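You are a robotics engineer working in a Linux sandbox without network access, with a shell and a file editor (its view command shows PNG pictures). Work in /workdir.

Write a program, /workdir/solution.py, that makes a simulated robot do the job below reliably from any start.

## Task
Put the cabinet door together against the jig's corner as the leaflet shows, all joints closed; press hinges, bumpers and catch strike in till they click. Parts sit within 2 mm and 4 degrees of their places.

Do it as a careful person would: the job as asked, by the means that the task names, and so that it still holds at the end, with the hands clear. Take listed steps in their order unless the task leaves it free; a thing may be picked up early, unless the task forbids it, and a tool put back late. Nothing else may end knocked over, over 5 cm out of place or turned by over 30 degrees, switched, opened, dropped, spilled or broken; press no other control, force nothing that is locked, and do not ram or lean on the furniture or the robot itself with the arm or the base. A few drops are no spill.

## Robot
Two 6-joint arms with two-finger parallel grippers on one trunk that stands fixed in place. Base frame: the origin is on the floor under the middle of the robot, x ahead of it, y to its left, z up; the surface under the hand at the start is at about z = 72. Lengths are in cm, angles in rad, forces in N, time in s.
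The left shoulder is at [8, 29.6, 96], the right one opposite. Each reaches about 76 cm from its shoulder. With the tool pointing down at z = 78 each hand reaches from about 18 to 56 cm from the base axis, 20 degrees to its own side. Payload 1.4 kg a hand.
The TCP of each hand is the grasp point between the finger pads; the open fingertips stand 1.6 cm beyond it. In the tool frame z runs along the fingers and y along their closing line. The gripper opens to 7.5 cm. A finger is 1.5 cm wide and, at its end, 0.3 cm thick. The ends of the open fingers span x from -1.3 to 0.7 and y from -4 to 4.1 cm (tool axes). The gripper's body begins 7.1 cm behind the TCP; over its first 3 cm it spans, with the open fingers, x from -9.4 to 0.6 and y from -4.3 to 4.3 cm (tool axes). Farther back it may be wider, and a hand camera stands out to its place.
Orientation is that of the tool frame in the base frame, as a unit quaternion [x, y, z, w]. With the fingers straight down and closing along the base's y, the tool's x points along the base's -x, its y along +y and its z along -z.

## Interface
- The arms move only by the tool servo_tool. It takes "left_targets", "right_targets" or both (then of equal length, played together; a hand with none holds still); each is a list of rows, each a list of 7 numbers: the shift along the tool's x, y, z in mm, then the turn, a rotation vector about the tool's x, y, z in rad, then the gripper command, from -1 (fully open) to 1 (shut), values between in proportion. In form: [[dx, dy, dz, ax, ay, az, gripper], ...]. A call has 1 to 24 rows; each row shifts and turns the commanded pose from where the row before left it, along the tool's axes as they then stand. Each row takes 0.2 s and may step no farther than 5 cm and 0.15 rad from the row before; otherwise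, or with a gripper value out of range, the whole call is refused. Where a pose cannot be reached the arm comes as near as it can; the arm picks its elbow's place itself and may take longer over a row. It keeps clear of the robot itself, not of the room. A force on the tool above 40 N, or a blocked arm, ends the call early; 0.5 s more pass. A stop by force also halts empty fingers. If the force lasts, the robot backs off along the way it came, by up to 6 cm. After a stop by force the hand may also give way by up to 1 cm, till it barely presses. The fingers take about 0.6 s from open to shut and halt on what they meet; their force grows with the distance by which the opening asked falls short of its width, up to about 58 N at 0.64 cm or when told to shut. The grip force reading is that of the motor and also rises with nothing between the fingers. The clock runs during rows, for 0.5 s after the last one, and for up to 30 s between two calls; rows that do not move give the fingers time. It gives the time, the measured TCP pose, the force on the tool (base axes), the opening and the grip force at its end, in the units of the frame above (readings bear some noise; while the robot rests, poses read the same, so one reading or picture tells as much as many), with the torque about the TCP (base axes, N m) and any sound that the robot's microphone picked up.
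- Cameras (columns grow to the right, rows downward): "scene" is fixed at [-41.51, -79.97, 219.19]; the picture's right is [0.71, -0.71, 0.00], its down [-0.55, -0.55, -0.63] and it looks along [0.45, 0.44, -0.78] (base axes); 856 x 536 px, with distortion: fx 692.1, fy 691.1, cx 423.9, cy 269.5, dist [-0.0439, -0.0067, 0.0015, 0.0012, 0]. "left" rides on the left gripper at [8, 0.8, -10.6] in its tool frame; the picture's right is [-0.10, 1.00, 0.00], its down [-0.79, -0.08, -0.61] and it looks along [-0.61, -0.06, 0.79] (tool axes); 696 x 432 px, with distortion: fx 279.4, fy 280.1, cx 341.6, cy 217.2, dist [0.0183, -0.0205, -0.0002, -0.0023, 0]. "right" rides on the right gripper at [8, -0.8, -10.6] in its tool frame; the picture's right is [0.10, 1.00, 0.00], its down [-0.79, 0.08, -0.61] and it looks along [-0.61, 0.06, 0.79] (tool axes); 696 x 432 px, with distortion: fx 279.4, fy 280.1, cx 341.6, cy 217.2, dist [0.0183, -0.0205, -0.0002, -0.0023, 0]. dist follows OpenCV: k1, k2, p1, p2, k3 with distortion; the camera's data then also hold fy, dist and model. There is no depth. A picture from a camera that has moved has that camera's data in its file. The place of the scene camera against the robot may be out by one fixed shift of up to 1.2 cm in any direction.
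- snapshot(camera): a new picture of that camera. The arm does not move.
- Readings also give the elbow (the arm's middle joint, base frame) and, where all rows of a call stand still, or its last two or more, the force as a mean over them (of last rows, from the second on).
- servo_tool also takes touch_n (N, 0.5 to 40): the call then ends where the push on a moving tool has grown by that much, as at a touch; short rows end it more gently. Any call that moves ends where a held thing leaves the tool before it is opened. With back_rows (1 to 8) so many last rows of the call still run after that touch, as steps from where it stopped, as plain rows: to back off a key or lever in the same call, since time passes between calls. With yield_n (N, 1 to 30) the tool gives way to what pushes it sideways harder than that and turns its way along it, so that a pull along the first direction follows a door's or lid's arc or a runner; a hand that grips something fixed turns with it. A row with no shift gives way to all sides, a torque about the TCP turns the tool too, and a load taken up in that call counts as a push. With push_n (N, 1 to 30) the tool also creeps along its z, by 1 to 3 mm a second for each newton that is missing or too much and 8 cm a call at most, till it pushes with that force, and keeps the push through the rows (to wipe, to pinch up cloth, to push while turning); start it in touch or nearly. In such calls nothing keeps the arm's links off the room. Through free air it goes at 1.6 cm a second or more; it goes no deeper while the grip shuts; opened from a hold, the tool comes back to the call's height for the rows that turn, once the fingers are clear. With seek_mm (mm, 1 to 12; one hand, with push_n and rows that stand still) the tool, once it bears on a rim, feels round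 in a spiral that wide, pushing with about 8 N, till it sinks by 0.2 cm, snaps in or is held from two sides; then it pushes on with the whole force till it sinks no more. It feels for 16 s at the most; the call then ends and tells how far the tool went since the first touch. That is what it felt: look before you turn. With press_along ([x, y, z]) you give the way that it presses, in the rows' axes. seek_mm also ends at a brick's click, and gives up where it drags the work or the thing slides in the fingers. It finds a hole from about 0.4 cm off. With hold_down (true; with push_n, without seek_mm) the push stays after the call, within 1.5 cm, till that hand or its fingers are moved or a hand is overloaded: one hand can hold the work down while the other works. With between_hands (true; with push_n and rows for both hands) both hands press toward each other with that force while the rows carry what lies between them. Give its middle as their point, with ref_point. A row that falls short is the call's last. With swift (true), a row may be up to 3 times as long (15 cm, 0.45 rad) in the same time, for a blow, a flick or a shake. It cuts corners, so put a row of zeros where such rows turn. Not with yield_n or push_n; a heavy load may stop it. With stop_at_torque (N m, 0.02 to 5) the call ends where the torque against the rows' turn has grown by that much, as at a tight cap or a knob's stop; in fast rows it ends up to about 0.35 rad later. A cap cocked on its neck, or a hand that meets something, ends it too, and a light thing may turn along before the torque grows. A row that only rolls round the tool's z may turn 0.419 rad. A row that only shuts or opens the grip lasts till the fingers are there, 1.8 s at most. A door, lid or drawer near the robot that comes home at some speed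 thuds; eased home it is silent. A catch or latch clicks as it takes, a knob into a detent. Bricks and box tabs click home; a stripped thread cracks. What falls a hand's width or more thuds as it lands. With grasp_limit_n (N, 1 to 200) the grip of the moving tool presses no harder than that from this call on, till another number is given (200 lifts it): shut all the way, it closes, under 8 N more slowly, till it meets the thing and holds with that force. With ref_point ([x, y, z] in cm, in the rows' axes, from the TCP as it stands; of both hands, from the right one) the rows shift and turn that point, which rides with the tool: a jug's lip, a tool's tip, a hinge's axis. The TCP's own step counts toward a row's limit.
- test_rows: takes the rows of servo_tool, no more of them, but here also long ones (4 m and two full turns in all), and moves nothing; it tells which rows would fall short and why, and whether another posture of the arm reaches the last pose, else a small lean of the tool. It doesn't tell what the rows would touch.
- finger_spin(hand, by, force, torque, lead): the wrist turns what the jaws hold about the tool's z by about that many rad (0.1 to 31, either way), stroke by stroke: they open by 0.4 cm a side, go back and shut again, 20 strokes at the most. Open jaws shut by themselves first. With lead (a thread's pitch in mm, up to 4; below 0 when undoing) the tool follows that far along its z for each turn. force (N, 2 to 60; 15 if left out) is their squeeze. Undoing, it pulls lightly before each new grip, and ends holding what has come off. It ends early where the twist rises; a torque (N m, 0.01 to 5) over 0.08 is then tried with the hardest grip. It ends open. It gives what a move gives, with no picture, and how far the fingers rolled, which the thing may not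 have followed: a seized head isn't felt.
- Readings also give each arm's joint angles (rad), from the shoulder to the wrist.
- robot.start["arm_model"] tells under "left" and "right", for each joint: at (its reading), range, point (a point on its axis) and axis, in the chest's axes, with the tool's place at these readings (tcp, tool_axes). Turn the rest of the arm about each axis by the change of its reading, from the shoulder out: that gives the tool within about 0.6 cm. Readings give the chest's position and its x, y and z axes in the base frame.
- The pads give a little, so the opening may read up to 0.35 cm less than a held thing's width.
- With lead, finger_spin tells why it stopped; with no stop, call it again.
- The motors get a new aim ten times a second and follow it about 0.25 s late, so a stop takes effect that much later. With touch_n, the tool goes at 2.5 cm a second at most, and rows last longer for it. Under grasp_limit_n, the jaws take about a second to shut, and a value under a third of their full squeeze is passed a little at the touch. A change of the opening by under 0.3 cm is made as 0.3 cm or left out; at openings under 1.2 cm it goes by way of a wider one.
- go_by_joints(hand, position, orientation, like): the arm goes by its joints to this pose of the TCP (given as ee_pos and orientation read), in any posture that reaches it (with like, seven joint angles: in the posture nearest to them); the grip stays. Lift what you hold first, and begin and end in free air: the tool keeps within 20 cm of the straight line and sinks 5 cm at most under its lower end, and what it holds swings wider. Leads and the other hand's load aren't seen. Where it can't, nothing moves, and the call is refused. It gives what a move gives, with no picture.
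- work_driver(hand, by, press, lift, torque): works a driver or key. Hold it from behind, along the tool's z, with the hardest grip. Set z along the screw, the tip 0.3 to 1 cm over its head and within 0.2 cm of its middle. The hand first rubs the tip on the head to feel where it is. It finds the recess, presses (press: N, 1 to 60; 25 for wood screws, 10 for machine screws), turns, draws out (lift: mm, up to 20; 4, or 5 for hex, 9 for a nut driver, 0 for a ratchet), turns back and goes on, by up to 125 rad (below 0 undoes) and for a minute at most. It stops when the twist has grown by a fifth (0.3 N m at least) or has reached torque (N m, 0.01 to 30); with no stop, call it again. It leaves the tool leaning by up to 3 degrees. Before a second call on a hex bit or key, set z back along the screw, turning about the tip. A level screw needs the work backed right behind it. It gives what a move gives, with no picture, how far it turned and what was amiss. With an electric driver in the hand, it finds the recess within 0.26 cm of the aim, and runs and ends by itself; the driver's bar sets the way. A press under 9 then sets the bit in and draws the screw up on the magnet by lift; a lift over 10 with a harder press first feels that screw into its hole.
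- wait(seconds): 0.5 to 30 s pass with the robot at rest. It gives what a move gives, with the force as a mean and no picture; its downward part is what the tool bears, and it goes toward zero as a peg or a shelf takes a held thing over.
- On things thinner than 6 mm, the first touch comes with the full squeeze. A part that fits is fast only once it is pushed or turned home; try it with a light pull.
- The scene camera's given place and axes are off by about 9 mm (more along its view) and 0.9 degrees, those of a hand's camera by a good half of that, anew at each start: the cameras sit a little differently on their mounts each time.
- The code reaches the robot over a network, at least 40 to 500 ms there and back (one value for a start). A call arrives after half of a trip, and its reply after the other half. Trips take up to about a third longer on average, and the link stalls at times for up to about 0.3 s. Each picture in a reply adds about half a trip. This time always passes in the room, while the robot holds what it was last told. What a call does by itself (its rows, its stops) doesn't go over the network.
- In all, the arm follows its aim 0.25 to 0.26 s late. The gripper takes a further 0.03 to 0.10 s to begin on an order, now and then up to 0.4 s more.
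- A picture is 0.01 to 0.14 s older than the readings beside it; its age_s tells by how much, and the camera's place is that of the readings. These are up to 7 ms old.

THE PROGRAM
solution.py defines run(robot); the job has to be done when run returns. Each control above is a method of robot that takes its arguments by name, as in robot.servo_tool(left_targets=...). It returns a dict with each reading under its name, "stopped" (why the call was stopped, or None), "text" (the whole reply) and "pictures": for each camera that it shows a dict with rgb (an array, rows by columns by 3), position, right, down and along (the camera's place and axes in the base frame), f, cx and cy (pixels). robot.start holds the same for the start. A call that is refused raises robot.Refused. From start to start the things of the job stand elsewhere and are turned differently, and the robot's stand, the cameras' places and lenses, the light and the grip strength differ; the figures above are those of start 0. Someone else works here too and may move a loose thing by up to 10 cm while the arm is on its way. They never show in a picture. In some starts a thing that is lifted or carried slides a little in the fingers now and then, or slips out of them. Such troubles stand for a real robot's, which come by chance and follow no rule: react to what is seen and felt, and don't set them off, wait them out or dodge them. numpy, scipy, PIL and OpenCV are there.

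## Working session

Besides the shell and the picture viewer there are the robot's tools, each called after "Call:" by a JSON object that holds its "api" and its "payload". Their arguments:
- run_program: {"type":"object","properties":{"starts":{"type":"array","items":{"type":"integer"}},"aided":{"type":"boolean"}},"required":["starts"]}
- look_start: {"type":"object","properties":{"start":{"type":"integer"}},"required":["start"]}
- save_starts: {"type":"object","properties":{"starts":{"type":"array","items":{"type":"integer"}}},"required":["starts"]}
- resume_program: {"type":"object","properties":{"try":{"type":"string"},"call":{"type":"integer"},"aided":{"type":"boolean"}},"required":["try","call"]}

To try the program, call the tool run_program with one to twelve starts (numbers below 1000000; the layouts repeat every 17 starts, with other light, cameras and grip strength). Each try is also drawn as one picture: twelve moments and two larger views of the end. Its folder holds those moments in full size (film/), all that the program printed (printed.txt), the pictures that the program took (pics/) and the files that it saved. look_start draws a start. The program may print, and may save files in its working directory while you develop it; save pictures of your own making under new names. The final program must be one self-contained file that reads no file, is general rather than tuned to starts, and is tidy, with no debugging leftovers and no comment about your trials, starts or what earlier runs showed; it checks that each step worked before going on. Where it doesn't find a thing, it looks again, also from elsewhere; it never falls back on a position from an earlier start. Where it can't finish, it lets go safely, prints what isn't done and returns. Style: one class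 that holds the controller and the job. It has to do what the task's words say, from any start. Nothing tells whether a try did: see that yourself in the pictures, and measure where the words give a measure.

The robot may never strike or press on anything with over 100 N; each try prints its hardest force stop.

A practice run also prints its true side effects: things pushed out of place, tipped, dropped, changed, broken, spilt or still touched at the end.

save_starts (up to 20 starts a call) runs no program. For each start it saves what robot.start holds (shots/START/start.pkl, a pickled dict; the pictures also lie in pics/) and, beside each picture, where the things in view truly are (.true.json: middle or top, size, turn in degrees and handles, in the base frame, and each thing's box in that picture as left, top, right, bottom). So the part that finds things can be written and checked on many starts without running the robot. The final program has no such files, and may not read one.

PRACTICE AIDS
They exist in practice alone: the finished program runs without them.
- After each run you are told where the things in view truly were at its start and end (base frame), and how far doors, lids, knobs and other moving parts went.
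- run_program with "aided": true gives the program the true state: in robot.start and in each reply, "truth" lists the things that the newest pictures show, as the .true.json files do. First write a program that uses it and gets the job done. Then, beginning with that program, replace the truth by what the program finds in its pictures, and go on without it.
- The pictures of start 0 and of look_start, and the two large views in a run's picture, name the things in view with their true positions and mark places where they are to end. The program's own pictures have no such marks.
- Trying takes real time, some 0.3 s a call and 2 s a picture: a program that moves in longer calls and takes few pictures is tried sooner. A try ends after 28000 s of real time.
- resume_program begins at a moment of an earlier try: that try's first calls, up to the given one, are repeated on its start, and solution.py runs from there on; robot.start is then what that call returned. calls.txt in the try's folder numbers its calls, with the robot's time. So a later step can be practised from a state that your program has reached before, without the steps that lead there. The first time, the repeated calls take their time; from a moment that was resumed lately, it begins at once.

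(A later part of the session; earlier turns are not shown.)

```bash
cd /workdir/dev; sed -n 205,430p src/60_handle.py
```

```text
        self.note("  anchor %.2f" % share, twist_between(pose(spot), frame) * np.repeat([1, 57], 3))
        return pose(spot) @ inv(frame) if share > 0.35 else np.eye(4)

    def gauge(self, thing, arm=None):
        """Measures where a board lies in the jig, from where this hand is or else from above."""
        def shown(views, reach, least):
            for view in views:
                view.pose = self.correction(view, thing.pose[:3, 3]) @ view.pose
            return self.confirm(thing, views, reach=reach, least=least)

        if not (arm and shown([self.snapshot(arm)], 0.6, 0.58) or shown(self.look(thing.pose[:3, 3], 24, 2), 1.2, 0.3 if thing.home else 0.42)):
            raise RuntimeError(f"the {thing.kind.name} isn't where it was")
        if tilted(thing.pose):
            raise RuntimeError(f"the {thing.kind.name} doesn't lie flat")

    def note(self, *words):
        print(f"[{self.reply['time']:.0f}]", *words)

    # ------------------------------------------------------------ carrying

    def stages(self, thing, relief):
        """Poses at which the thing could be put down for a new grip: on flat, free places before the robot.

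        Hardware stays off the jig, but it may wait on the finished door: a bumper on the planks, the rest on the rails.
        """
        kind, places = thing.kind, grid(np.arange(-24, 0, 2.5), np.arange(-55.4, 26, 2.3), [0])
        places[:, 2] = under(relief, places)[:, 0]
        places = places[under(relief, places)[:, 5] < places[:, 2] + 0.7]
        x, _, z = places.T
        on_door = self.all(CATCH_STILE)[0].home & (np.abs(x + 11.5) < 3) & (np.abs(z - (1.22 if kind is BUMPER else 1.9)) < 0.05)
        on_floor, chosen = np.isclose(z, BENCH, atol=0.01) | np.isclose(z, 0, atol=0.01), []
        for index, rest in enumerate(kind.rests[:2 if kind is BUMPER else 3]):
            poses = pose(places)[:, None] @ turned(Z, np.arange(0, 360, 30)) @ rest
            points, feet = apply(poses, outline(kind)), apply(rest, outline(kind))[:, 2] < 0.3
            ground = under(relief, points) - z[:, None, None, None]
            fits = on_floor[:, None] & (points[..., 0].min(-1) > -29) & (kind.rims is not None or ~near_jig(points, 2.5))
            fits |= on_door[:, None] & (index == 0)
            fits &= (ground[..., 3].max(-1) < 0.05) & (ground[..., feet, 0].min(-1) > -0.05)
            worth = np.where(fits.any(1), fits.mean(1), -9) - 0.02 * length(places - apply(base_of(self.left), [[37, 0, 72]]))
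            for _ in range(5):
                best = worth.argmax()
                chosen.append(poses[best][fits[best]])
                worth[length(places - places[best]) < max(9, length(kind.points[:, :2]).max())] = -99
        return np.concatenate(chosen)

    def plan(self, thing, goals, penalties, aside=False, skews=(0,), spacing=7.5):
        """The first step of the cheapest way to one of the goals: the hand, its grasp and opening, and where to let go.

        A thing that is to go aside, or is taken askew by one of these angles about the vertical, is only laid down again.
        """
        kind, (grasps, costs, widths) = thing.kind, grasps_of(thing.kind, spacing)
        relief, around = self.relief(thing), self.relief()
        turns, blind, (lie, sink) = kind.turns, 6 if kind is HINGE else 14, levelled(thing)
        goals, penalties = (goals[:, None] @ turns).reshape(-1, 4, 4), np.repeat(penalties, len(turns))
        failures = np.zeros((2, 1, len(grasps)))
        for step in thing.tried:
            unlike = length(twist_between(step.grasp, grasps) * np.repeat([0.7, 3], 3))
            failures[int(step.arm is self.right)] += 3 * np.exp(-unlike ** 2)

        def holding(frames, relief, spare, blindness=0):
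            tools = frames[:, None] @ grasps
            efforts = np.full((2, *tools.shape[:2]), np.inf)
            for (arm, effort), width in itertools.product(zip(self.arms, efforts), np.unique(widths)):
                level = (widths == width) & (np.abs(tools[..., 2, 1]) < 0.3)
                effort[level] = awkwardness(arm, relief, tools[level], min(width + spare, FULL_OPENING))
            return efforts + blindness * (kind.rims is None) * (1 + tools[..., 2, :3] @ RAY) ** 2

        def taking(skew):
            pivot = pose(apply(thing.pose, [4.4 * Z if kind is HINGE else kind.middle])[0])
            starts = pivot @ turned(Z, skew) @ inv(pivot) @ lie @ turns
            spares = np.array([0.6, 1.1, 1.9, 2.8]) + abs(skew) * length(kind.points).max() ** 0.5 / 42
            extra = 30 * (starts[:, None] @ grasps)[..., 2, 1] ** 2 + abs(skew) / 8 + costs + failures
            extra = np.where(np.isinf(holding(starts, relief, 0)) | (widths < 1.3) & (skew != 0), np.inf, extra)
            return np.stack([holding(starts, around, spare, blind) + extra for spare in spares], 1), starts, spares, skew

        takes, starts, spares, skew = min(map(taking, skews), key=lambda way: way[0].min())
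        first = takes.min((1, 2))
        if np.isinf(first.min()):
            return None
        stops, remaining, holds = goals, penalties, holding(goals, relief, 0.35, 4)
        if kind.rims is None:
            tools = goals[:, None] @ grasps
            holds += (12 if kind is HINGE else 24) * (1 + tools[..., 2, 2])
            holds += 7 * np.array([slack(joints_for(arm, pose([1.5, 0.5, 1.2]) @ tools)) < 0.04 for arm in self.arms])
        if aside or skew or (first[:, None] + holds + remaining[:, None]).min() > 17:
            stages = self.stages(thing, relief)
            between_holds = holding(stages, relief, 1.1, 1)
            stops, holds = np.concatenate([goals, stages]), np.concatenate([holds, between_holds], 1)
            retakes = between_holds + blind * (kind.rims is None) * (1 + (stages[:, None] @ grasps)[..., 2, :3] @ RAY) ** 2 + costs + 8
            remaining = np.r_[penalties, np.full(len(stages), np.inf)]
            for _ in range(3):
                remaining[len(goals):] = (retakes + (holds + remaining[:, None]).min(1)[:, None]).min((0, 2))
            remaining[:len(goals)] += np.inf if aside or skew else 0
            remaining[(skew != 0) & (np.abs(stops[:, 2, 2] - thing.pose[2, 2]) > 0.3)] = np.inf
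        total = first[:, None] + holds + remaining[:, None]
        side, stop, grasp = np.unravel_index(total.argmin(), total.shape)
        spare, start = np.unravel_index(takes[side, :, :, grasp].argmin(), takes.shape[1:3])
        self.note("plan", kind.name, self.arms[side].hand[0], "%.1f = %.1f+%.1f+%.1f+%.1f" % (total.min(), first[side, grasp] - costs[grasp], costs[grasp], holds[side, stop, grasp], remaining[stop]), "GOAL" if stop < len(goals) else "stage", stops[stop][:3, 3].round(1), stops[stop][2, 2].round(1),
                  "z", (starts[start] @ grasps[grasp])[:3, 2].round(2), (stops[stop] @ grasps[grasp])[:3, 2].round(2), "cam", (starts[start] @ grasps[grasp])[2, 0].round(1), (stops[stop] @ grasps[grasp])[2, 0].round(1), "w", widths[grasp], spares[spare].round(1), "SKEW %d" % skew if skew else "")
        if np.isinf(total.min()):
            return None
        return SimpleNamespace(thing=thing, arm=self.arms[side], grasp=grasps[grasp],
                               take=inv(thing.pose) @ pose(-sink * Z) @ starts[start] @ grasps[grasp],
                               width=widths[grasp], opening=widths[grasp] + spares[spare],
                               askew=skew != 0, release=stops[stop], last=stop < len(goals), cost=total.min())

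    def descend(self, arm, goal, height):
        """Brings the tool straight down to the goal, correcting it at this height; returns how far off it stays."""
        self.move((arm, pose(height * Z) @ goal), pace=1)
        self.settle(arm, pose(height * Z) @ goal)
        self.move((arm, goal), pace=0.4)
        return length(arm.tool[:3, 3] - goal[:3, 3])

    def hover(self, arm, tool, height):
        """The pose this high over another. Where the arm's reach ends, it is drawn back in the fingers' plane, or else lower."""
        rises, backs = grid(np.linspace(height, 2, 8), [0, 0.15, -0.15, 0.3, -0.3, 0.5, -0.5]).T
        poses = pose(np.outer(rises, Z) + np.outer(rises * backs, unit(np.cross(tool[:3, 1], Z)))) @ tool
        return poses[np.argmax(slack(joints_for(arm, poses)) > 0.04)]

    def touch(self, arm, tool):
        """Lowers the tool till it bears lightly on what it should meet at this pose; returns how much higher that is."""
        self.descend(arm, pose(-0.6 * Z) @ tool, 1.3)
        if arm.tool[2, 3] < tool[2, 3] - 0.35:
            self.move((arm, pose(-1.1 * Z) @ tool), pace=0.4)
        return arm.tool[2, 3] - tool[2, 3]

    def relax(self, arm):
        """Takes the force off the tool where it is."""
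        arm.lead = np.zeros(6)
        self.move((arm, arm.tool))

    def lift(self, arm, height):
        self.move((arm, self.hover(arm, arm.tool, height)), pace=1)

    def sight(self, thing, step):
        """Brings the hand over a thing and measures it; returns the last view, or None if the thing isn't there.

        A board is seen from higher up first, to have its ends in view; from close by its marks show which way round it lies.
        """
        arm, kind, tool = step.arm, thing.kind, thing.pose @ step.take
        height = max(5 + 2.5 * min(tool[2, 0], 0), top_of(thing) + 1 - tool[2, 3] - lowest(tool))
        for higher in [0] if kind.rims is None else [8, 0]:
            self.travel(arm, self.hover(arm, tool, height + higher))
            view = self.snapshot(arm)
            if not self.confirm(thing, [view], loose(0.6, 0.1, 2, 10) if kind is HINGE else None):
                return None
        if not near_goal(thing) and marks_seen(kind, thing.pose, [view]) < -0.15:
            self.note("TURNED ROUND", kind.name)
            thing.pose = thing.pose @ turned(Z, 180)
        return view

    def pick(self, thing, step):
        """Takes a thing as planned; false if it lies too far from where the plan had it."""
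        arm, before, kind, self.step = step.arm, thing.pose, thing.kind, step
        self.set_fingers(step.opening, arm)
        for looked in (False, True):
            view = self.sight(thing, step)
            if not view and not looked:
                self.find_again(thing)
            if length(twist_between(before, thing.pose) * [1, 1, 0, 2.5, 2.5, 2.5]) > 0.7:
                return False
            if view:
                break
        tool, heights = thing.pose @ step.take, apply(thing.pose, kind.points)[:, 2]
        tips = tool[2, 3] + lowest(tool)
        height = min(heights.max() - tips, 1.5) + 0.4
        grounded = pose((heights.min() - tips) * Z) @ tool
        if (kind is BUMPER and tips < heights.min() + 0.6 or kind is STRIKE and tips < heights.min() + 1.3
                and room(arm, self.relief(thing), pose(0.3 * Z) @ grounded, step.opening) > 0.12):
            self.descend(arm, tool, height)
            thing.pose = pose(self.touch(arm, grounded) * Z) @ thing.pose
            self.note(" ground", thing.pose[2, 3] - before[2, 3])
            self.confirm(thing, [self.snapshot(arm), *[view] * bool(view)], loose(0.4, 0.05, 0, 10 * (abs(thing.pose[2, 2]) < 0.9)))
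            tool, height = thing.pose @ step.take, 0.6
        self.descend(arm, tool, height)
        trim = arm.trim
        if self.settle(arm, tool, 0.15) > (0.7 if tips < heights.min() + 0.7 else 0.5):
            raise RuntimeError(f"the fingers don't get round the {kind.name}")
        if arm.tool[2, 3] > tool[2, 3] + 0.2 and tips < heights.min() + 0.7:  # the fingertips stand on the ground
            tool, arm.trim = pose((arm.tool[2, 3] - tool[2, 3] - 0.1) * Z) @ tool, trim
            self.note(" stands", tool[2, 3] + lowest(tool) - tips)
            self.move((arm, pose(0.2 * Z) @ tool))
        off = inv(tool) @ arm.tool
        self.set_fingers(0, arm)
        self.note(" closed", arm.opening, twist_between(tool, arm.tool))
        excess = arm.opening + 0.1 - step.width
        if not (abs(excess) < 1 if step.askew else (-0.14 if step.width == 1.4 else -0.35) < excess < 0.35):
            self.set_fingers(step.opening, arm)
            raise RuntimeError(f"the fingers missed the {kind.name}")
        arm.held, arm.grasp, arm.origin = thing, step.grasp @ pose(off[:3, 3] * (X + Z), rotvec(off) * Y), tool @ inv(step.grasp)
        if near_goal(thing):  # it has to come out of the grooves before it can rise
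            out = pose(np.minimum((thing.goal - thing.pose)[:3, 3] - [1, 1.3, 0], 0) * (X + Y))
            arm.origin = out @ arm.origin
            self.move((arm, out @ arm.tool), pace=0.4)
        self.lift(arm, 4)
        self.check_grasp(arm)
        return True

    def check_grasp(self, arm):
        """Measures how the thing lies in the fingers. How far a small one is from the camera cannot be seen."""
        thing, zero = arm.held, np.zeros(3)
        size = length(thing.kind.points).max()
        pivot = 0.08 if size > 2 else 0.05 * (1 - (arm.grasp[2, :3] @ RAY) ** 2)
        freedom = np.array([[*0.3 * np.cross(Y, RAY), *zero], [*min(0.3, size / 50) * RAY, *zero], [*0.03 * Y, *zero],
                            [*zero, *0.005 * X], [*zero, *pivot * Y], [*zero, *0.005 * Z]]) @ np.kron(np.eye(2), arm.tool[:3, :3].T)
        freedom = freedom @ carried(apply(arm.tool, [Z])[0], thing.pose[:3, 3]).T
        self.confirm(thing, [self.snapshot(arm)], freedom, least=0.55 if thing.kind is HINGE else None)
        arm.grasp = inv(thing.pose) @ arm.tool
        self.note(" in hand", arm.opening, arm.grasp[:3, 3])
        self.check_hold(arm)

    def release(self, arm):
        """Lets go of the held thing where it is, and lifts the hand clear."""
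        self.relax(arm)
        thing, arm.held = arm.held, None
        self.set_fingers(arm.opening + 0.7, arm)
        self.lift(arm, np.clip(top_of(thing) - arm.tool[2, 3] + 3, 4, 6))

    def put(self, arm, place):
        thing = arm.held
        self.travel(arm, self.hover(arm, place @ arm.grasp, 3))
        self.check_grasp(arm)
        self.touch(arm, place @ arm.grasp)
        self.note(" put", twist_between(place, thing.pose))
        self.release(arm)
        thing.pose = nudged(place, twist_between(place, thing.pose) * [1, 1, 0, 0, 0, 1])
```

```bash
cd /workdir/dev; sed -n 430,632p src/60_handle.py
```

```text
        thing.pose = nudged(place, twist_between(place, thing.pose) * [1, 1, 0, 0, 0, 1])

    def fetch(self, thing, goals, penalties, aside=False):
        """Takes a thing in a grasp that gets it to one of the goals, putting it down on the way as needed."""
        for count in range(8):
            points = apply(thing.pose, thing.kind.points)
            thing.pose = pose(max(under(self.relief(thing), points)[:, 0].min() - points[:, 2].min(), 0) * Z) @ thing.pose
            step = self.plan(thing, goals, penalties, aside)
            if step is None and thing.kind.rims is None:
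                step = self.plan(thing, goals, penalties, aside, np.arange(-60, 61, 10), 3)
            if step is None:
                self.loosen(thing, goals, count % 3 + (3.5 if thing.kind is HINGE else 1.5))
            elif self.pick(thing, step):
                if step.last or aside:
                    return step
                self.put(step.arm, step.release)
                if step.askew:
                    self.find_again(thing)
        raise RuntimeError(f"no hand gets the {thing.kind.name} to its place")

    def loosen(self, thing, goals, least):
        """Moves a thing that no hand can take to a goal, by at least this much, to the nearest place where one can."""
        kind, relief = thing.kind, self.relief(thing)
        grasps, costs, widths = grasps_of(kind, 7.5)
        shifts = np.multiply.outer(least + np.array([0, 1.5, 3.5, 6, 8.5]), apply(turned(Z, np.arange(0, 360, 22.5)), [X])).reshape(-1, 3)
        edge = apply(thing.pose, outline(kind))
        edge = edge[under(relief, edge)[:, 1] < edge[:, 2] + 0.5]
        swept = edge + np.multiply.outer(np.linspace(0.4, 1, 6), shifts)[:, :, None]
        ground = under(relief, edge)[:, 0].max()
        shifts = shifts[(under(relief, swept)[..., 1].max((0, 2)) < ground + 0.05) & (swept[-1, :, :, 0].min(1) > -30)]
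        tools, efforts = (thing.pose @ kind.turns)[:, None] @ grasps, []
        level = (np.abs(tools[..., 2, 1]) < 0.3) & (tools[..., 2, 2] < -0.4)
        for arm in self.arms:
            ends = awkwardness(arm, relief, (goals[:, None] @ kind.turns).reshape(-1, 1, 4, 4) @ grasps, widths[0] + 0.35)
            further = np.broadcast_to(costs + ends.min(0, initial=15), level.shape)[level]
            efforts.append(awkwardness(arm, relief, pose(shifts)[:, None] @ tools[level], widths[0] + 1.1) + further)
        if not len(shifts):
            raise RuntimeError(f"no hand gets at the {kind.name}")
        unease = np.min([length(to_ease(arm, thing.pose[:3, 3] + shifts)) for arm in self.arms], 0)
        efforts = np.minimum(np.min(efforts, (0, 2), initial=np.inf), 50 + unease / 2) + 0.6 * length(shifts)
        self.note(" loosen", np.sort(efforts)[:6], shifts[efforts.argsort()][:6, :2].round(1).tolist())
        self.drag(thing, shifts[efforts.argmin()])
        self.find_again(thing)

    # ------------------------------------------------------------ hardware

    def insert(self, step, stile, seat):
        """Feels the held part into its hole, a point in the stile's frame, by drawing it across toward the jig's corner.

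        Where it catches, it is rocked in under a rising push.
        """
        arm, thing, before = step.arm, step.arm.held, self.clicks
        tip, upright = thing.kind.points[:, 2].min() * Z, pose(turn=rotvec(inv(stile.pose) @ step.release))
        above = self.hover(arm, step.release @ arm.grasp, 3)
        if stile.kind is CATCH_STILE:
            self.travel(arm, above)
            self.gauge(stile, arm)
            shift_to(stile, pose(min((stile.goal - stile.pose)[1, 3] + 0.15, 0) * Y) @ stile.pose)  # it cannot be inside the fence
        self.travel(arm, above)
        self.check_grasp(arm)
        closing = unit((step.release @ arm.grasp)[:3, 1] * (X + Y))
        way, side, _ = turned(Z, np.clip((np.degrees(np.arctan2(closing[0], -closing[1])) + 45) % 180 - 45, 15, 75))[:3, :3].T
        frame, aim = stile.pose, np.zeros(3)

        def tool_at(shift, turn=(0, 0, 0)):
            return pose(shift + aim) @ frame @ pose(seat, turn) @ upright @ pose(-tip) @ arm.grasp

        def offset():
            return apply(thing.pose, [tip])[0] - apply(frame, [seat])[0]

        def depth():
            return level - apply(thing.pose, [tip])[0, 2]

        def rock_in():
            turns = np.radians([0 * Z, 5 * Z, -5 * Z, 3 * side, 3 * way, -3 * way, -3 * side, 0 * Z])
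            for push, turn in zip((3.5, 5, 6, 7, 7, 7, 7, 2.5), turns):
                if depth() > deep or self.clicks > before or push > 6 and depth() < 0.1:
                    return
                self.move((arm, tool_at(offset() - aim - 0.5 * Z, turn)), pace=0.4, force=0.3 * way - push * Z)
                self.note(" wiggled", push, offset() @ np.array([way, side, Z]).T, "%.2f" % depth())

        # The stile's level is felt first, where a peg cannot drop into the hole and doesn't hide it from the camera.
        spots = 1.4 * apply(turned(Z, np.arange(-120, 121, 30)), [X])[:, 0]
        tools = pose(spots) @ step.release @ arm.grasp
        spot = spots[np.argmin(spots @ tools[0, :3, 0] + 3 * (room(arm, self.relief(), tools, arm.opening) < 0.1))]
        self.touch(arm, tool_at(-0.9 * way if thing.kind is HINGE else spot))
        for attempt, aside in enumerate((0, 0, 0.15, -0.15, 0.3, 0, -0.3, 0.45, -0.45)):
            view = self.snapshot(arm)
            seen = self.refit(stile, [view], loose(0.4, 0.4, 0.5, 1))
            frame = frame if seen is None else seen
            if attempt == 0:
                thing.pose = pose(-offset()[2] * Z) @ thing.pose
                self.confirm(thing, [view], np.array([[*0.3 * np.cross(closing, Z), 0, 0, 0]]), reach=0.4)
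                arm.grasp, level = inv(thing.pose) @ arm.tool, apply(thing.pose, [tip])[0, 2]
                deep = np.clip(arm.tool[2, 3] + lowest(arm.tool, arm.opening) - level - 0.1, 0.13, -0.42 * tip[2])
                self.note(" sticks out", arm.tool[2, 3] + lowest(arm.tool, arm.opening) - level)
            start = aside * side - (0.35 if attempt < 2 else 0.7) * way
            self.note(" at", offset() @ np.array([way, side, Z]).T, "way", way, "turn", np.degrees(rotvec(thing.pose @ inv(frame @ upright))))
            self.relax(arm)
            self.move((arm, pose(0.6 * Z) @ arm.tool, tool_at(start + 0.5 * (side + way) + 1.2 * Z), tool_at(start + 0.5 * Z),
                       tool_at(start - 0.15 * Z)), pace=0.4)
            self.note(" touched", aside, offset() @ np.array([way, side, Z]).T, "%.2f" % depth())
            self.move((arm, tool_at(start - 0.3 * Z)), force=0.7 * way - 2 * Z)
            for drag in (1.3, 2, 3):
                self.move((arm, tool_at(start + drag * 0.45 * way - 0.45 * Z)), pace=0.1, force=drag * way - 2 * Z)
                self.note(" swept", offset() @ np.array([way, side, Z]).T, "%.2f" % depth())
                if depth() > 0.12 or drag > 1.3 and (offset() - start) @ way < 0.85:
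                    rock_in()
                if depth() > 0.12 or offset() @ way > 0.5:
                    break
            self.check_hold(arm)
            needed = min(deep, 0.22) if thing.kind is not HINGE else 0.5 if abs(offset() @ way) < 0.6 else 0.7
            if depth() > needed or self.clicks > before:
                shift_to(stile, pose(np.clip(offset(), -0.5, 0) * (X + Y)) @ stile.pose)
                return
            aim -= 0.5 * (offset() @ side - aside) * side
        raise RuntimeError(f"the {thing.kind.name} doesn't go into its hole")

    def bear_down(self, arm, tool):
        """Presses straight down at a pose, harder and harder till there is a click or the fingertips slip off.

        An arm that is long held far off its command counts as blocked, so the hardest push is a short one.
        A held part would slide in the fingers under that, so only bare fingertips give it.
        """
        before = self.clicks
        give = np.abs(bearing(arm, forward(arm.hand, joints_for(arm, tool)), Z) / STIFFNESS).max()
        for force in np.linspace(6, min(0.16 / give, 22 if arm.held else 30), 5):
            free = self.move((arm, tool), force=-force * Z)
            self.note(" press", round(force), twist_between(tool, arm.tool)[:3], self.reply[f"{arm.hand}_ft_force"])
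            if self.clicks > before or not free or not arm.held and arm.tool[2, 3] < tool[2, 3] - 0.5:
                return
        if not arm.held:
            self.play((arm, reachable_steps(arm.command, self.commands(arm, np.array([tool, tool]), -48 * Z)[[-1] * 8])))
            self.note(" jab", twist_between(tool, arm.tool)[:3], self.reply[f"{arm.hand}_ft_force"])

    def fingertips_on(self, thing, spots, attitudes=ATTITUDES, opening=0):
        """The hand that can best bear down on each of these spots of a thing, and its pose with the fingertips at the origin."""
        tips = apply(attitudes, finger_points(0, FINGER[:1], np.linspace(0, 1, 5)).reshape(-1, 3))
        weights = np.exp(-12 * (tips[..., 2:] - tips[..., 2:].min(1, keepdims=True)))
        pads = (tips * weights).sum(1) / weights.sum(1) * (X + Y) + np.outer(lowest(attitudes), Z)
        bases, relief = pose(-pads) @ attitudes, self.relief(thing)
        tools = pose(spots)[:, None] @ bases
        levers = length(apply(bases, [WRIST + LINKS[4]])[:, 0, :2])
        costs = [(awkwardness(arm, relief, tools, opening) + 9 * (room(arm, relief - 9, pose([-1, 0, -5]) @ tools, 0) < 0.3)).max(0)
                 + levers + 10 * attitudes[:, 2, 1] ** 2 + 3 * arm.parked + np.abs(joints_for(arm, tools[0]) - arm.joints).max(1)
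                 for arm in self.arms]
        side, best = np.unravel_index(np.argmin(costs), np.shape(costs))
        self.note(" fingertips", side, attitudes[best][:3, 2].round(2), np.min(costs).round(1))
        if np.isinf(np.min(costs)):
            raise RuntimeError(f"no hand can bear down on the {thing.kind.name}")
        return self.arms[side], bases[best]

    def press(self, thing, stile, shifts):
        """Presses a piece of hardware with the fingertips, at these shifts from its middle, till it clicks.

        They bear on its head, or on a hinge's plate either side of its arm.
        """
        if thing.kind is HINGE:
            top, attitudes, opening = [-0.6, 0, 0.4], aimed(0, 0, 0, *grid([0, 180], np.arange(-45, 61, 5)).T), 3.6
        else:
            top, attitudes, opening = (thing.kind.points[:, 2].max() + 0.2) * Z, ATTITUDES, 0
        before, spot = self.clicks, apply(thing.pose, [top])
        arm, base = self.fingertips_on(thing, spot, attitudes, opening)
        self.set_fingers(3.6, arm)
        height = min(top_of(thing) - spot[0, 2] + 4, 8)

        def approach():
            self.travel(arm, self.hover(arm, pose(spot[0]) @ base, height))
            self.move((arm, self.hover(arm, pose(spot[0]) @ base, 3)), pace=1)

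        approach()
        view = self.snapshot(arm)
        seen = self.refit(stile, [view], loose(0.6, 0.4, 0, 2), 0.8)
        error = np.eye(4) if seen is None else seen @ inv(stile.pose)
        view.pose = pose(-0.1 * Z) @ inv(error) @ view.pose
        frame = self.refit(thing, [view], loose(0.15, 0.08, 0, 0))
        if frame is None:
            thing.home = self.refit(thing, self.look(spot[0], 20, 2), loose(0.4, 0.2, 0, 0), least=0.42) is not None
            if not thing.home:
                raise RuntimeError(f"the {thing.kind.name} isn't in its hole")
            frame = thing.pose
            approach()
        self.set_fingers(opening, arm)
        for tool in error @ pose(spot + shifts + 0.7 * (frame - thing.pose)[:3, 3] * (X + Y)) @ base:
            for _ in range(2):
                self.descend(arm, pose(-0.2 * Z) @ tool, 0.8)
                if length((arm.tool - tool)[:2] @ np.r_[FINGERTIP, 1]) < 0.15:
                    break
            self.bear_down(arm, pose(-0.3 * Z) @ tool)
            self.relax(arm)
            if self.clicks > before:
                break
        self.lift(arm, height)

    def drag(self, thing, shift):
        """Draws a thing over the bench with the shut fingertips: pressed on a board's middle, or hooked over a piece of hardware."""
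        kind, way = thing.kind, unit(shift)
        spot = apply(thing.pose, [kind.pieces[0].mean(0) + 0.8 * X * (kind is CATCH_STILE)])[0]
        top = under(grown(self.heights([thing])), spot)[4]
        if kind.rims is None:
            stroke = spot - 1.2 * way + np.outer([0, 0.5, 1], shift)
            stroke[:, 2], push = max(under(self.relief(thing), stroke)[:, 4].max() + 0.7, top - 1.6), 2
        else:
```

```bash
cd /workdir/dev; cat src/15_parts.py src/25_fit.py
```

```text
# ---------------------------------------------------------------- the parts
# The jig's frame is the world: its origin is the inner corner on the plate, x runs to the far fence, y to the left one.

BENCH = -0.6
TABLE, WOOD, WHITE, PLATE, METAL, RUBBER = range(6)


def box(x, y, z, bevel=0.0):
    cuts = (1 - np.eye(3)) * bevel if bevel else np.zeros((1, 3))
    return np.concatenate([grid(*([low + cut, high - cut] for (low, high), cut in zip((x, y, z), row))) for row in cuts])


def lathe(profile, x=0.0, y=0.0, sides=16):
    """Points round an upright axis; the profile lists radii and heights."""
    angles = np.arange(sides) * 2 * np.pi / sides
    return np.array([[x + r * np.cos(angle), y - r * np.sin(angle), z] for r, z in profile for angle in angles])


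def rim(corners, closed=True, spacing=0.45, trim=0.25):
    """Points and directions along a polygon's sides. Seen from above, the light face lies to their left."""
    corners, rows = np.asarray(corners, float), []
    for start, end in zip(corners[:None if closed else -1], np.roll(corners, -1, 0)):
        span = length(end - start)
        places = np.linspace(trim, span - trim, int(span / spacing) + 1) if span > 3 * trim else [span / 2]
        rows += [[start + (end - start) * place / span, (end - start) / span] for place in places]
    return np.array(rows)


def top_rim(piece):
    (x0, y0, _), (x1, y1, z) = piece.min(0), piece.max(0)
    return rim([[x0, y0, z], [x1, y0, z], [x1, y1, z], [x0, y1, z]])


def shape(name, colour, pieces, rests=(0,), rims=None, turns=(0,), lengthwise=0 * X, marks=(), **more):
    """A kind of thing: convex pieces, the tilts about its y at which it rests, and the turns that leave it the same."""
    points = np.concatenate(pieces)
    rests = np.array([pose(-apply(tilt, points)[:, 2].min() * Z) @ tilt for tilt in turned(Y, rests)])
    faces = [np.unique(ConvexHull(piece).equations.round(5), axis=0) for piece in pieces]
    return SimpleNamespace(name=name, colour=colour, pieces=pieces, faces=faces, points=points, rests=rests, rims=rims,
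                           middle=(points.min(0) + points.max(0)) / 2, turns=turned(Z, turns), lengthwise=lengthwise,
                           marks=np.array(marks), **more)


def board(name, colour, size, holes=(), tongue=None):
    """A flat part with holes (x, y, radius) in its top.

    Its marks tell which way round it lies: they are spots in its holes, or where its groove cuts into its tongue.
    """
    half = np.array(size) / 2
    pieces = [box(*np.column_stack([-half, half]))]
    rims = [top_rim(pieces[0])] + [rim(lathe([(r, half[2])], x, y, 24 if r > 1 else 8)) for x, y, r in holes]
    marks = [[x + np.sign(x) * (r - 0.4), y, half[2]] for x, y, r in holes]
    if tongue is not None:
        pieces.append(tongue)
        marks += [[end * (half[0] + 0.38), 0.35 - half[1], tongue[:, 2].max()] for end in (-1, 1)]
    return shape(name, colour, pieces, rims=np.concatenate(rims), turns=(0,) if marks else (0, 180), half=half,
                 marks=marks, lengthwise=np.eye(3)[half.argmax()])


HINGE_STILE = board("hinge stile", WOOD, (5.5, 28, 1.9),
                    holes=[hole for y in (-8, 8) for hole in ((0.5, y, 1.75), (-0.45, y - 2.35, 0.4), (-0.45, y + 2.35, 0.4))])
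CATCH_STILE = board("catch stile", WOOD, (5.5, 28, 1.9), holes=[(-1, y, 0.41) for y in (-11.5, 0, 11.5)])
RAIL = board("rail", WOOD, (12, 5, 1.9), tongue=box((-6.7, 6.7), (-1.75, 2.5), (-0.3, 0.3)))
PLANK = board("plank", WHITE, (4.4, 19.4, 0.6))
BLOCK = board("block", WOOD, (2.5, 13, 1.5))
HINGE = shape("hinge", METAL, rests=(0, -105), pieces=[
    lathe([(1.53, -1.2), (1.73, -0.95), (1.73, 0)]), lathe([(1.88, 0), (1.88, 0.1)]), box((-1.9, 0.3), (-3.1, 3.1), (0, 0.1)),
    *(lathe([(0.28, -1), (0.39, -0.8), (0.39, 0)], -0.95, y, 8) for y in (-2.35, 2.35)),
    box((0.27, 0.95), (-0.64, 0.64), (0, 2)), box((-0.1, 1.3), (-0.85, 0.85), (1.5, 6.6), 0.12)])
BUMPER = shape("bumper", RUBBER, rests=(-90, 180, 0), turns=np.arange(-90, 90, 15), pieces=[
    lathe([(0.7, 0), (0.7, 0.85), (0.5, 1.1)]), lathe([(0.3, -0.9), (0.4, -0.75), (0.4, 0)])])
STRIKE = shape("catch strike", METAL, rests=(0, -90, 180, -54), turns=np.arange(-90, 90, 15), pieces=[
    lathe([(0.9, 0), (0.9, 0.93), (0.84, 1)]), lathe([(0.32, -0.8), (0.4, -0.68), (0.4, 0)])])
STRIPS = [box((-16.72, -6.3), (y - 0.6, y + 0.6), (0, 0.62)) for y in (-9, -19)]
FENCES = [box((0, 1.5), (-30.5, 1.5), (0, 1.2)), box((-26.5, 0), (0, 1.5), (0, 1.2))]
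RACK = [box((x - 0.5, x + 0.5), (-53.7, -33.5), (BENCH, 0.3)) for x in (-10.2, -22.2)] + [box((-22, -10), (-34.5, -33.5), (BENCH, 0.3))]
JIG = shape("jig", PLATE, [box((-26.5, 1.5), (-30.5, 1.5), (BENCH, 0)), *STRIPS, *FENCES, *RACK], rims=np.concatenate(
    [*map(top_rim, STRIPS), rim([[-0.5, -30.5, 0], [-26.5, -30.5, 0], [-26.5, -0.5, 0]], False),
     rim([[0.07, -0.5, 0], [0.07, -29.5, 0]], False)]))
LEAN = np.array([0.47, 0, 0.883])
LEAFLET = shape("leaflet", WHITE, [np.concatenate([grid(np.linspace(-21.3, 21.3, 9), np.linspace(0, 30, 7), [-0.3]) @ [Y, LEAN, X],
                                                   grid([5, 10, 15, 19], [-21.3, 21.3], [0, 0.3])])],
                rims=rim([21 * Y + 14 * LEAN, 21 * Y, -21 * Y, -21 * Y + 14 * LEAN], False))
BOARDS = HINGE_STILE, CATCH_STILE, RAIL, RAIL, PLANK, PLANK, PLANK
HARDWARE = HINGE, HINGE, BUMPER, BUMPER, STRIKE
LOOK_ALIKE = {WOOD: [WOOD], WHITE: [WHITE], METAL: [WHITE, METAL, RUBBER], RUBBER: [METAL, RUBBER]}


# The boards in the leaflet's order: each one's place, where it may be let go from there, and the pushes that take it home.
# The grooves are deeper than the planks need, so a push of no force is stopped by sight; each plank moves the last one on.
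DOOR = [(HINGE_STILE, pose([-2.75, -14, 0.95]), grid([-4.75, -6.75, -8.75], [-1.4], [0.62]), [(Y, 5), (X, 5), (Y, 5)]),
        (RAIL, pose([-11.5, -2.5, 0.95]), [[-1.8, -1, 0]], [(Y, 5), (X, 5)]),
        (PLANK, pose([-7.25, -14, 0.92]), [[-1.75, -2.6, 0]], [(Y, 3), (X, 0)]),
        (PLANK, pose([-11.58, -14, 0.92]), [[-1.45, -2.6, 0]], [(Y, 3), (X, 0)]),
        (PLANK, pose([-15.9, -14, 0.92]), [[-0.3, -2.9, 0]], [(X, 0), (Y, 3), (X, 0)]),
        (RAIL, pose([-11.5, -25.6, 0.95], np.pi * Z), [[-1.7, -1.6, 0]], [(X, 4), (Y, 0), (X, 5)]),
        (CATCH_STILE, pose([-20.25, -14, 0.95]), [[-1.55, -1.3, 0]], [(Y, 5), (X, 5)])]
# The hardware in the leaflet's order: the stile that takes it, and the mouth of its hole there.
SEATS = [(HINGE, HINGE_STILE, [0.5, 8, 0.95]), (HINGE, HINGE_STILE, [0.5, -8, 0.95]), (STRIKE, CATCH_STILE, [-1, 0, 0.95]),
         (BUMPER, CATCH_STILE, [-1, 11.5, 0.95]), (BUMPER, CATCH_STILE, [-1, -11.5, 0.95])]
# Where the fingertips bear on it, from its middle, in two rounds: a push that is off the peg's line jams it.
PRESSES = np.array([[0 * X, 0.25 * X, -0.25 * X], [0 * Y, 0.25 * Y, -0.25 * Y]])


def thing_at(kind, frame):
    return SimpleNamespace(kind=kind, pose=frame, riders=[], tried=[], goal=None, home=False, clicked=False)


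def top_of(thing):
    return apply(thing.pose, thing.kind.points)[:, 2].max()


def near_goal(thing):
    return thing.goal is not None and length((thing.goal - thing.pose)[:2, 3]) < 3


def near_jig(points, margin):
    """Whether any of these points is over the jig's plate or within a margin of it."""
    plate = JIG.pieces[0][:, :2]
    return (np.abs(points[..., :2] - plate.mean(0)) < np.ptp(plate, axis=0) / 2 + margin).all(-1).any(-1)


def shift_to(thing, frame):
    """Gives a thing a new pose; the hardware that sits in it goes along."""
    for rider in thing.riders:
        rider.pose = frame @ inv(thing.pose) @ rider.pose
    thing.pose = frame
# ---------------------------------------------------------------- fitting a part's edges to pictures

def silhouette(view, pieces, local):
    """Points and directions, in the part's frame, along the outline of its convex pieces at this pose."""
    flats = [pixels(view, apply(local, piece)) for piece in pieces]
    hulls = [cv2.convexHull(flat, clockwise=True, returnPoints=False)[:, 0] for flat in flats]
    rows = []
    for i, (piece, flat, hull) in enumerate(zip(pieces, flats, hulls)):
        ring = np.append(hull, hull[0])
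        travelled = np.r_[0, np.cumsum(length(np.diff(flat[ring], axis=0)))]
        marks = np.arange(1, travelled[-1], max(3, travelled[-1] / 60))
        side = np.searchsorted(travelled, marks) - 1
        direction = np.diff(piece[ring], axis=0)[side]
        points = piece[ring[side]] + direction * ((marks - travelled[side]) / np.diff(travelled)[side])[:, None]
        spots, outside = pixels(view, apply(local, points)), np.ones(len(points), bool)
        for j, other in enumerate(hulls):
            if j != i:
                corners = flats[j][other]
                inward = unit(np.roll(corners, -1, 0) - corners)[:, ::-1] * [1, -1]
                outside &= ((spots[:, None] - corners) * inward).sum(2).min(1) < -1
        rows.append(np.stack([points, unit(direction)], 1)[outside])
    return np.concatenate(rows)


def sharp_rims(kind, frame, view):
    """The rims of the jig or a board but for those above a side that the camera sees, whose foot could be taken for them."""
    points, directions = np.moveaxis(kind.rims, 1, 0)
    facing = (unit((inv(frame) @ view.pose)[:3, 3] - points) * np.cross(Z, directions)).sum(1)
    if kind.colour == PLATE:
        return kind.rims[(facing < 0) | (points[:, 2] > 0) | (points[:, 0] > 0)]
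    return kind.rims[(facing > -0.05) | (np.abs(points[:, :2]) < kind.half[:2] - 0.01).all(1)]


def edge_matches(view, kind, frame, reach):
    """Looks across each visible edge of the model, this many cm either way, for steps in the picture's tones.

    Returns the edges, their pixels and outward normals, and for each its steps' offsets and strengths.
    """
    local = inv(view.pose) @ frame
    edges = silhouette(view, kind.pieces, local) if kind.rims is None else kind.rims
    edges = edges[project(view, apply(frame, edges[:, 0]))[1]]
    spots = pixels(view, apply(local, edges[:, 0]))
    along = unit(pixels(view, apply(local, edges[:, 0] + 0.05 * edges[:, 1])) - spots)
    normals = along[:, ::-1] * [-1, 1]
    span = np.clip(reach * view.lens[0, 0] / length(local[:3, 3]), 3, 24)
    offsets = np.arange(-round(span) - 1, round(span) + 1.1, 0.5)
    lines = spots[:, None] + normals[:, None] * offsets[:, None]
    profile = np.mean([sample(view.tones, lines + along[:, None] * k) for k in (-1.2, 0, 1.2)], 0, np.float32)
    steps = (profile[:, :-3] - profile[:, 3:]) / 1.5
    # The lens blurs in linear light, so an edge lies nearer to its bright side than the steepest step does.
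    light = profile[:, :-3, 0] + profile[:, 3:, 0]
    steps[..., 0] *= 1.1 * light / (ndimage.maximum_filter1d(light, 11) + 1)
    slope = np.maximum(steps @ TINTS[kind.colour], 0.4 * length(steps))
    before, peak, after = slope[:, :-2], slope[:, 1:-1], slope[:, 2:]
    strength = peak ** 3 / (peak ** 3 + 8 ** 3) * (peak >= before) * (peak > after)
    strength *= sample(view.clear, lines[:, 2:-3], cv2.INTER_NEAREST)
    if kind.rims is not None:
        strength[:, 1:] *= np.cumprod(1 - 0.6 * strength, 1)[:, :-1]
    found = offsets[2:-3] + 0.25 + 0.25 * np.clip((after - before) / (2 * peak - before - after + 1e-6), -1, 1)
    return edges, spots, normals, found, strength


def edge_equations(view, frame, matches, blur):
    """Normal equations for the twist that takes the frame's edges to their matches, and which are there already."""
    edges, spots, normals, found, strength = matches
    points = apply(frame, edges[:, 0])
    local = apply(inv(view.pose), points)
    scale = view.lens[0, 0] / length(local)[:, None]
    gaps = found - ((pixels(view, local) - spots) * normals).sum(1, keepdims=True)
    likely = strength * np.exp(-0.5 * (gaps / np.maximum(blur * scale, 0.8)) ** 2)
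    weight = likely.sum(1) / (likely.sum(1) + 0.1) / (1 + (0.06 * scale[:, 0]) ** 2)
    error = (likely * gaps).sum(1) / (likely.sum(1) + 1e-9)
    across = np.column_stack([normals, -(normals * local[:, :2]).sum(1) / local[:, 2]]) @ view.pose[:3, :3].T
    rows = np.column_stack([across, np.cross(points - frame[:3, 3], across)]) * view.lens[0, 0] / local[:, 2:]
    hits = np.minimum(2 * (strength * (np.abs(gaps) < np.maximum(1.2, 0.07 * scale))).sum(1), 1)
    return rows.T * weight @ rows, rows.T @ (weight * error), hits


def stages(reach):
    """How far edges are looked for, and how widely their matches are then weighed, from coarse to fine."""
    return (reach, np.array([0.6, 0.4, 0.25]) * reach), (reach / 2, np.array([0.15, 0.08, 0.05]) * reach), (0.15, [0.02] * 2)


def fit_edges(kind, guess, views, freedom, reach=0.6):
    """The pose near the guess at which the model's edges lie on the pictures', and the share of them that do.

    The rows of freedom are the twists by which the guess may be off. A board's long sides fit even where it has slid
    along them, so the share is no more than its ends and holes allow.
    """
    state = np.zeros(len(freedom))
    for span, blurs in stages(reach):
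        matches = [edge_matches(view, kind, nudged(guess, state @ freedom), span) for view in views]
        for blur in blurs:
            frame = nudged(guess, state @ freedom)
            normal, drive, hits = zip(*(edge_equations(view, frame, *pair, blur) for view, *pair in zip(views, matches)))
            normal = freedom @ sum(normal) @ freedom.T + np.eye(len(state))
            state = state + np.linalg.solve(normal, freedom @ sum(drive) - state)
    hits, edges = np.concatenate(hits), np.concatenate([match[0] for match in matches])
    ends = hits[np.abs(edges[:, 1] @ kind.lengthwise) < 0.7]
    return nudged(guess, state @ freedom), min(hits.sum() / (len(hits) + 5), 0.2 + (ends.sum() + 1) / (len(ends) + 1))


def best_fit(kind, guesses, views, freedom, reach):
    return max((fit_edges(kind, guess, views, freedom, reach) for guess in guesses), key=lambda fit: fit[1])


def consensus(kind, guess, views, freedom):
    """The mean of the fits to each view alone, and their least share; that is 0 if they differ by more than the views' errors."""
    frames, shares = zip(*(fit_edges(kind, guess, [view], freedom) for view in views))
    twists = twist_between(guess, np.array(frames))
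    return nudged(guess, twists.mean(0)), min(shares) * (length(np.ptp(twists, axis=0) * np.repeat([1, 8], 3)) < 0.45)


def loose(shift, height, tilt, yaw):
    """How far a pose may be off: level shift and height in cm, tilt and yaw in degrees."""
    return np.diag([shift, shift, height, *np.radians([tilt, tilt, yaw])])


def registration(views, prior, information, things):
    """The calibration state that also puts the edges of things (kind, pose, freedom) where the views show them."""
    ends = np.cumsum([len(prior)] + [len(freedom) for _, _, freedom in things])
    information = linalg.block_diag(information, np.eye(ends[-1] - ends[0]))
    state = prior = np.r_[prior, np.zeros(ends[-1] - ends[0])]
    columns = np.eye(len(state))
    for span, blurs in stages(0.5):
        matches = {}
        for blur in blurs:
            cameras, slopes = modelled_cameras(views, state[:ends[0]])
            normal, drive = information.copy(), information @ (prior - state)
            for (i, view), (j, (kind, guess, freedom)) in itertools.product(enumerate(views), enumerate(things)):
                own = freedom.T @ columns[ends[j]:ends[j + 1]]
                view.pose, frame = cameras[i], nudged(guess, own @ state)
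                if (i, j) not in matches:
                    matches[i, j] = edge_matches(view, kind, frame, span)
                square, pull, _ = edge_equations(view, frame, matches[i, j], blur)
                rows = own - carried(view.pose[:3, 3], frame[:3, 3]) @ slopes[6 * i:6 * i + 6] @ columns[:ends[0]]
                normal += rows.T @ square @ rows
                drive += rows.T @ pull
            state = state + np.linalg.solve(normal, drive)
    return state[:ends[0]]
```

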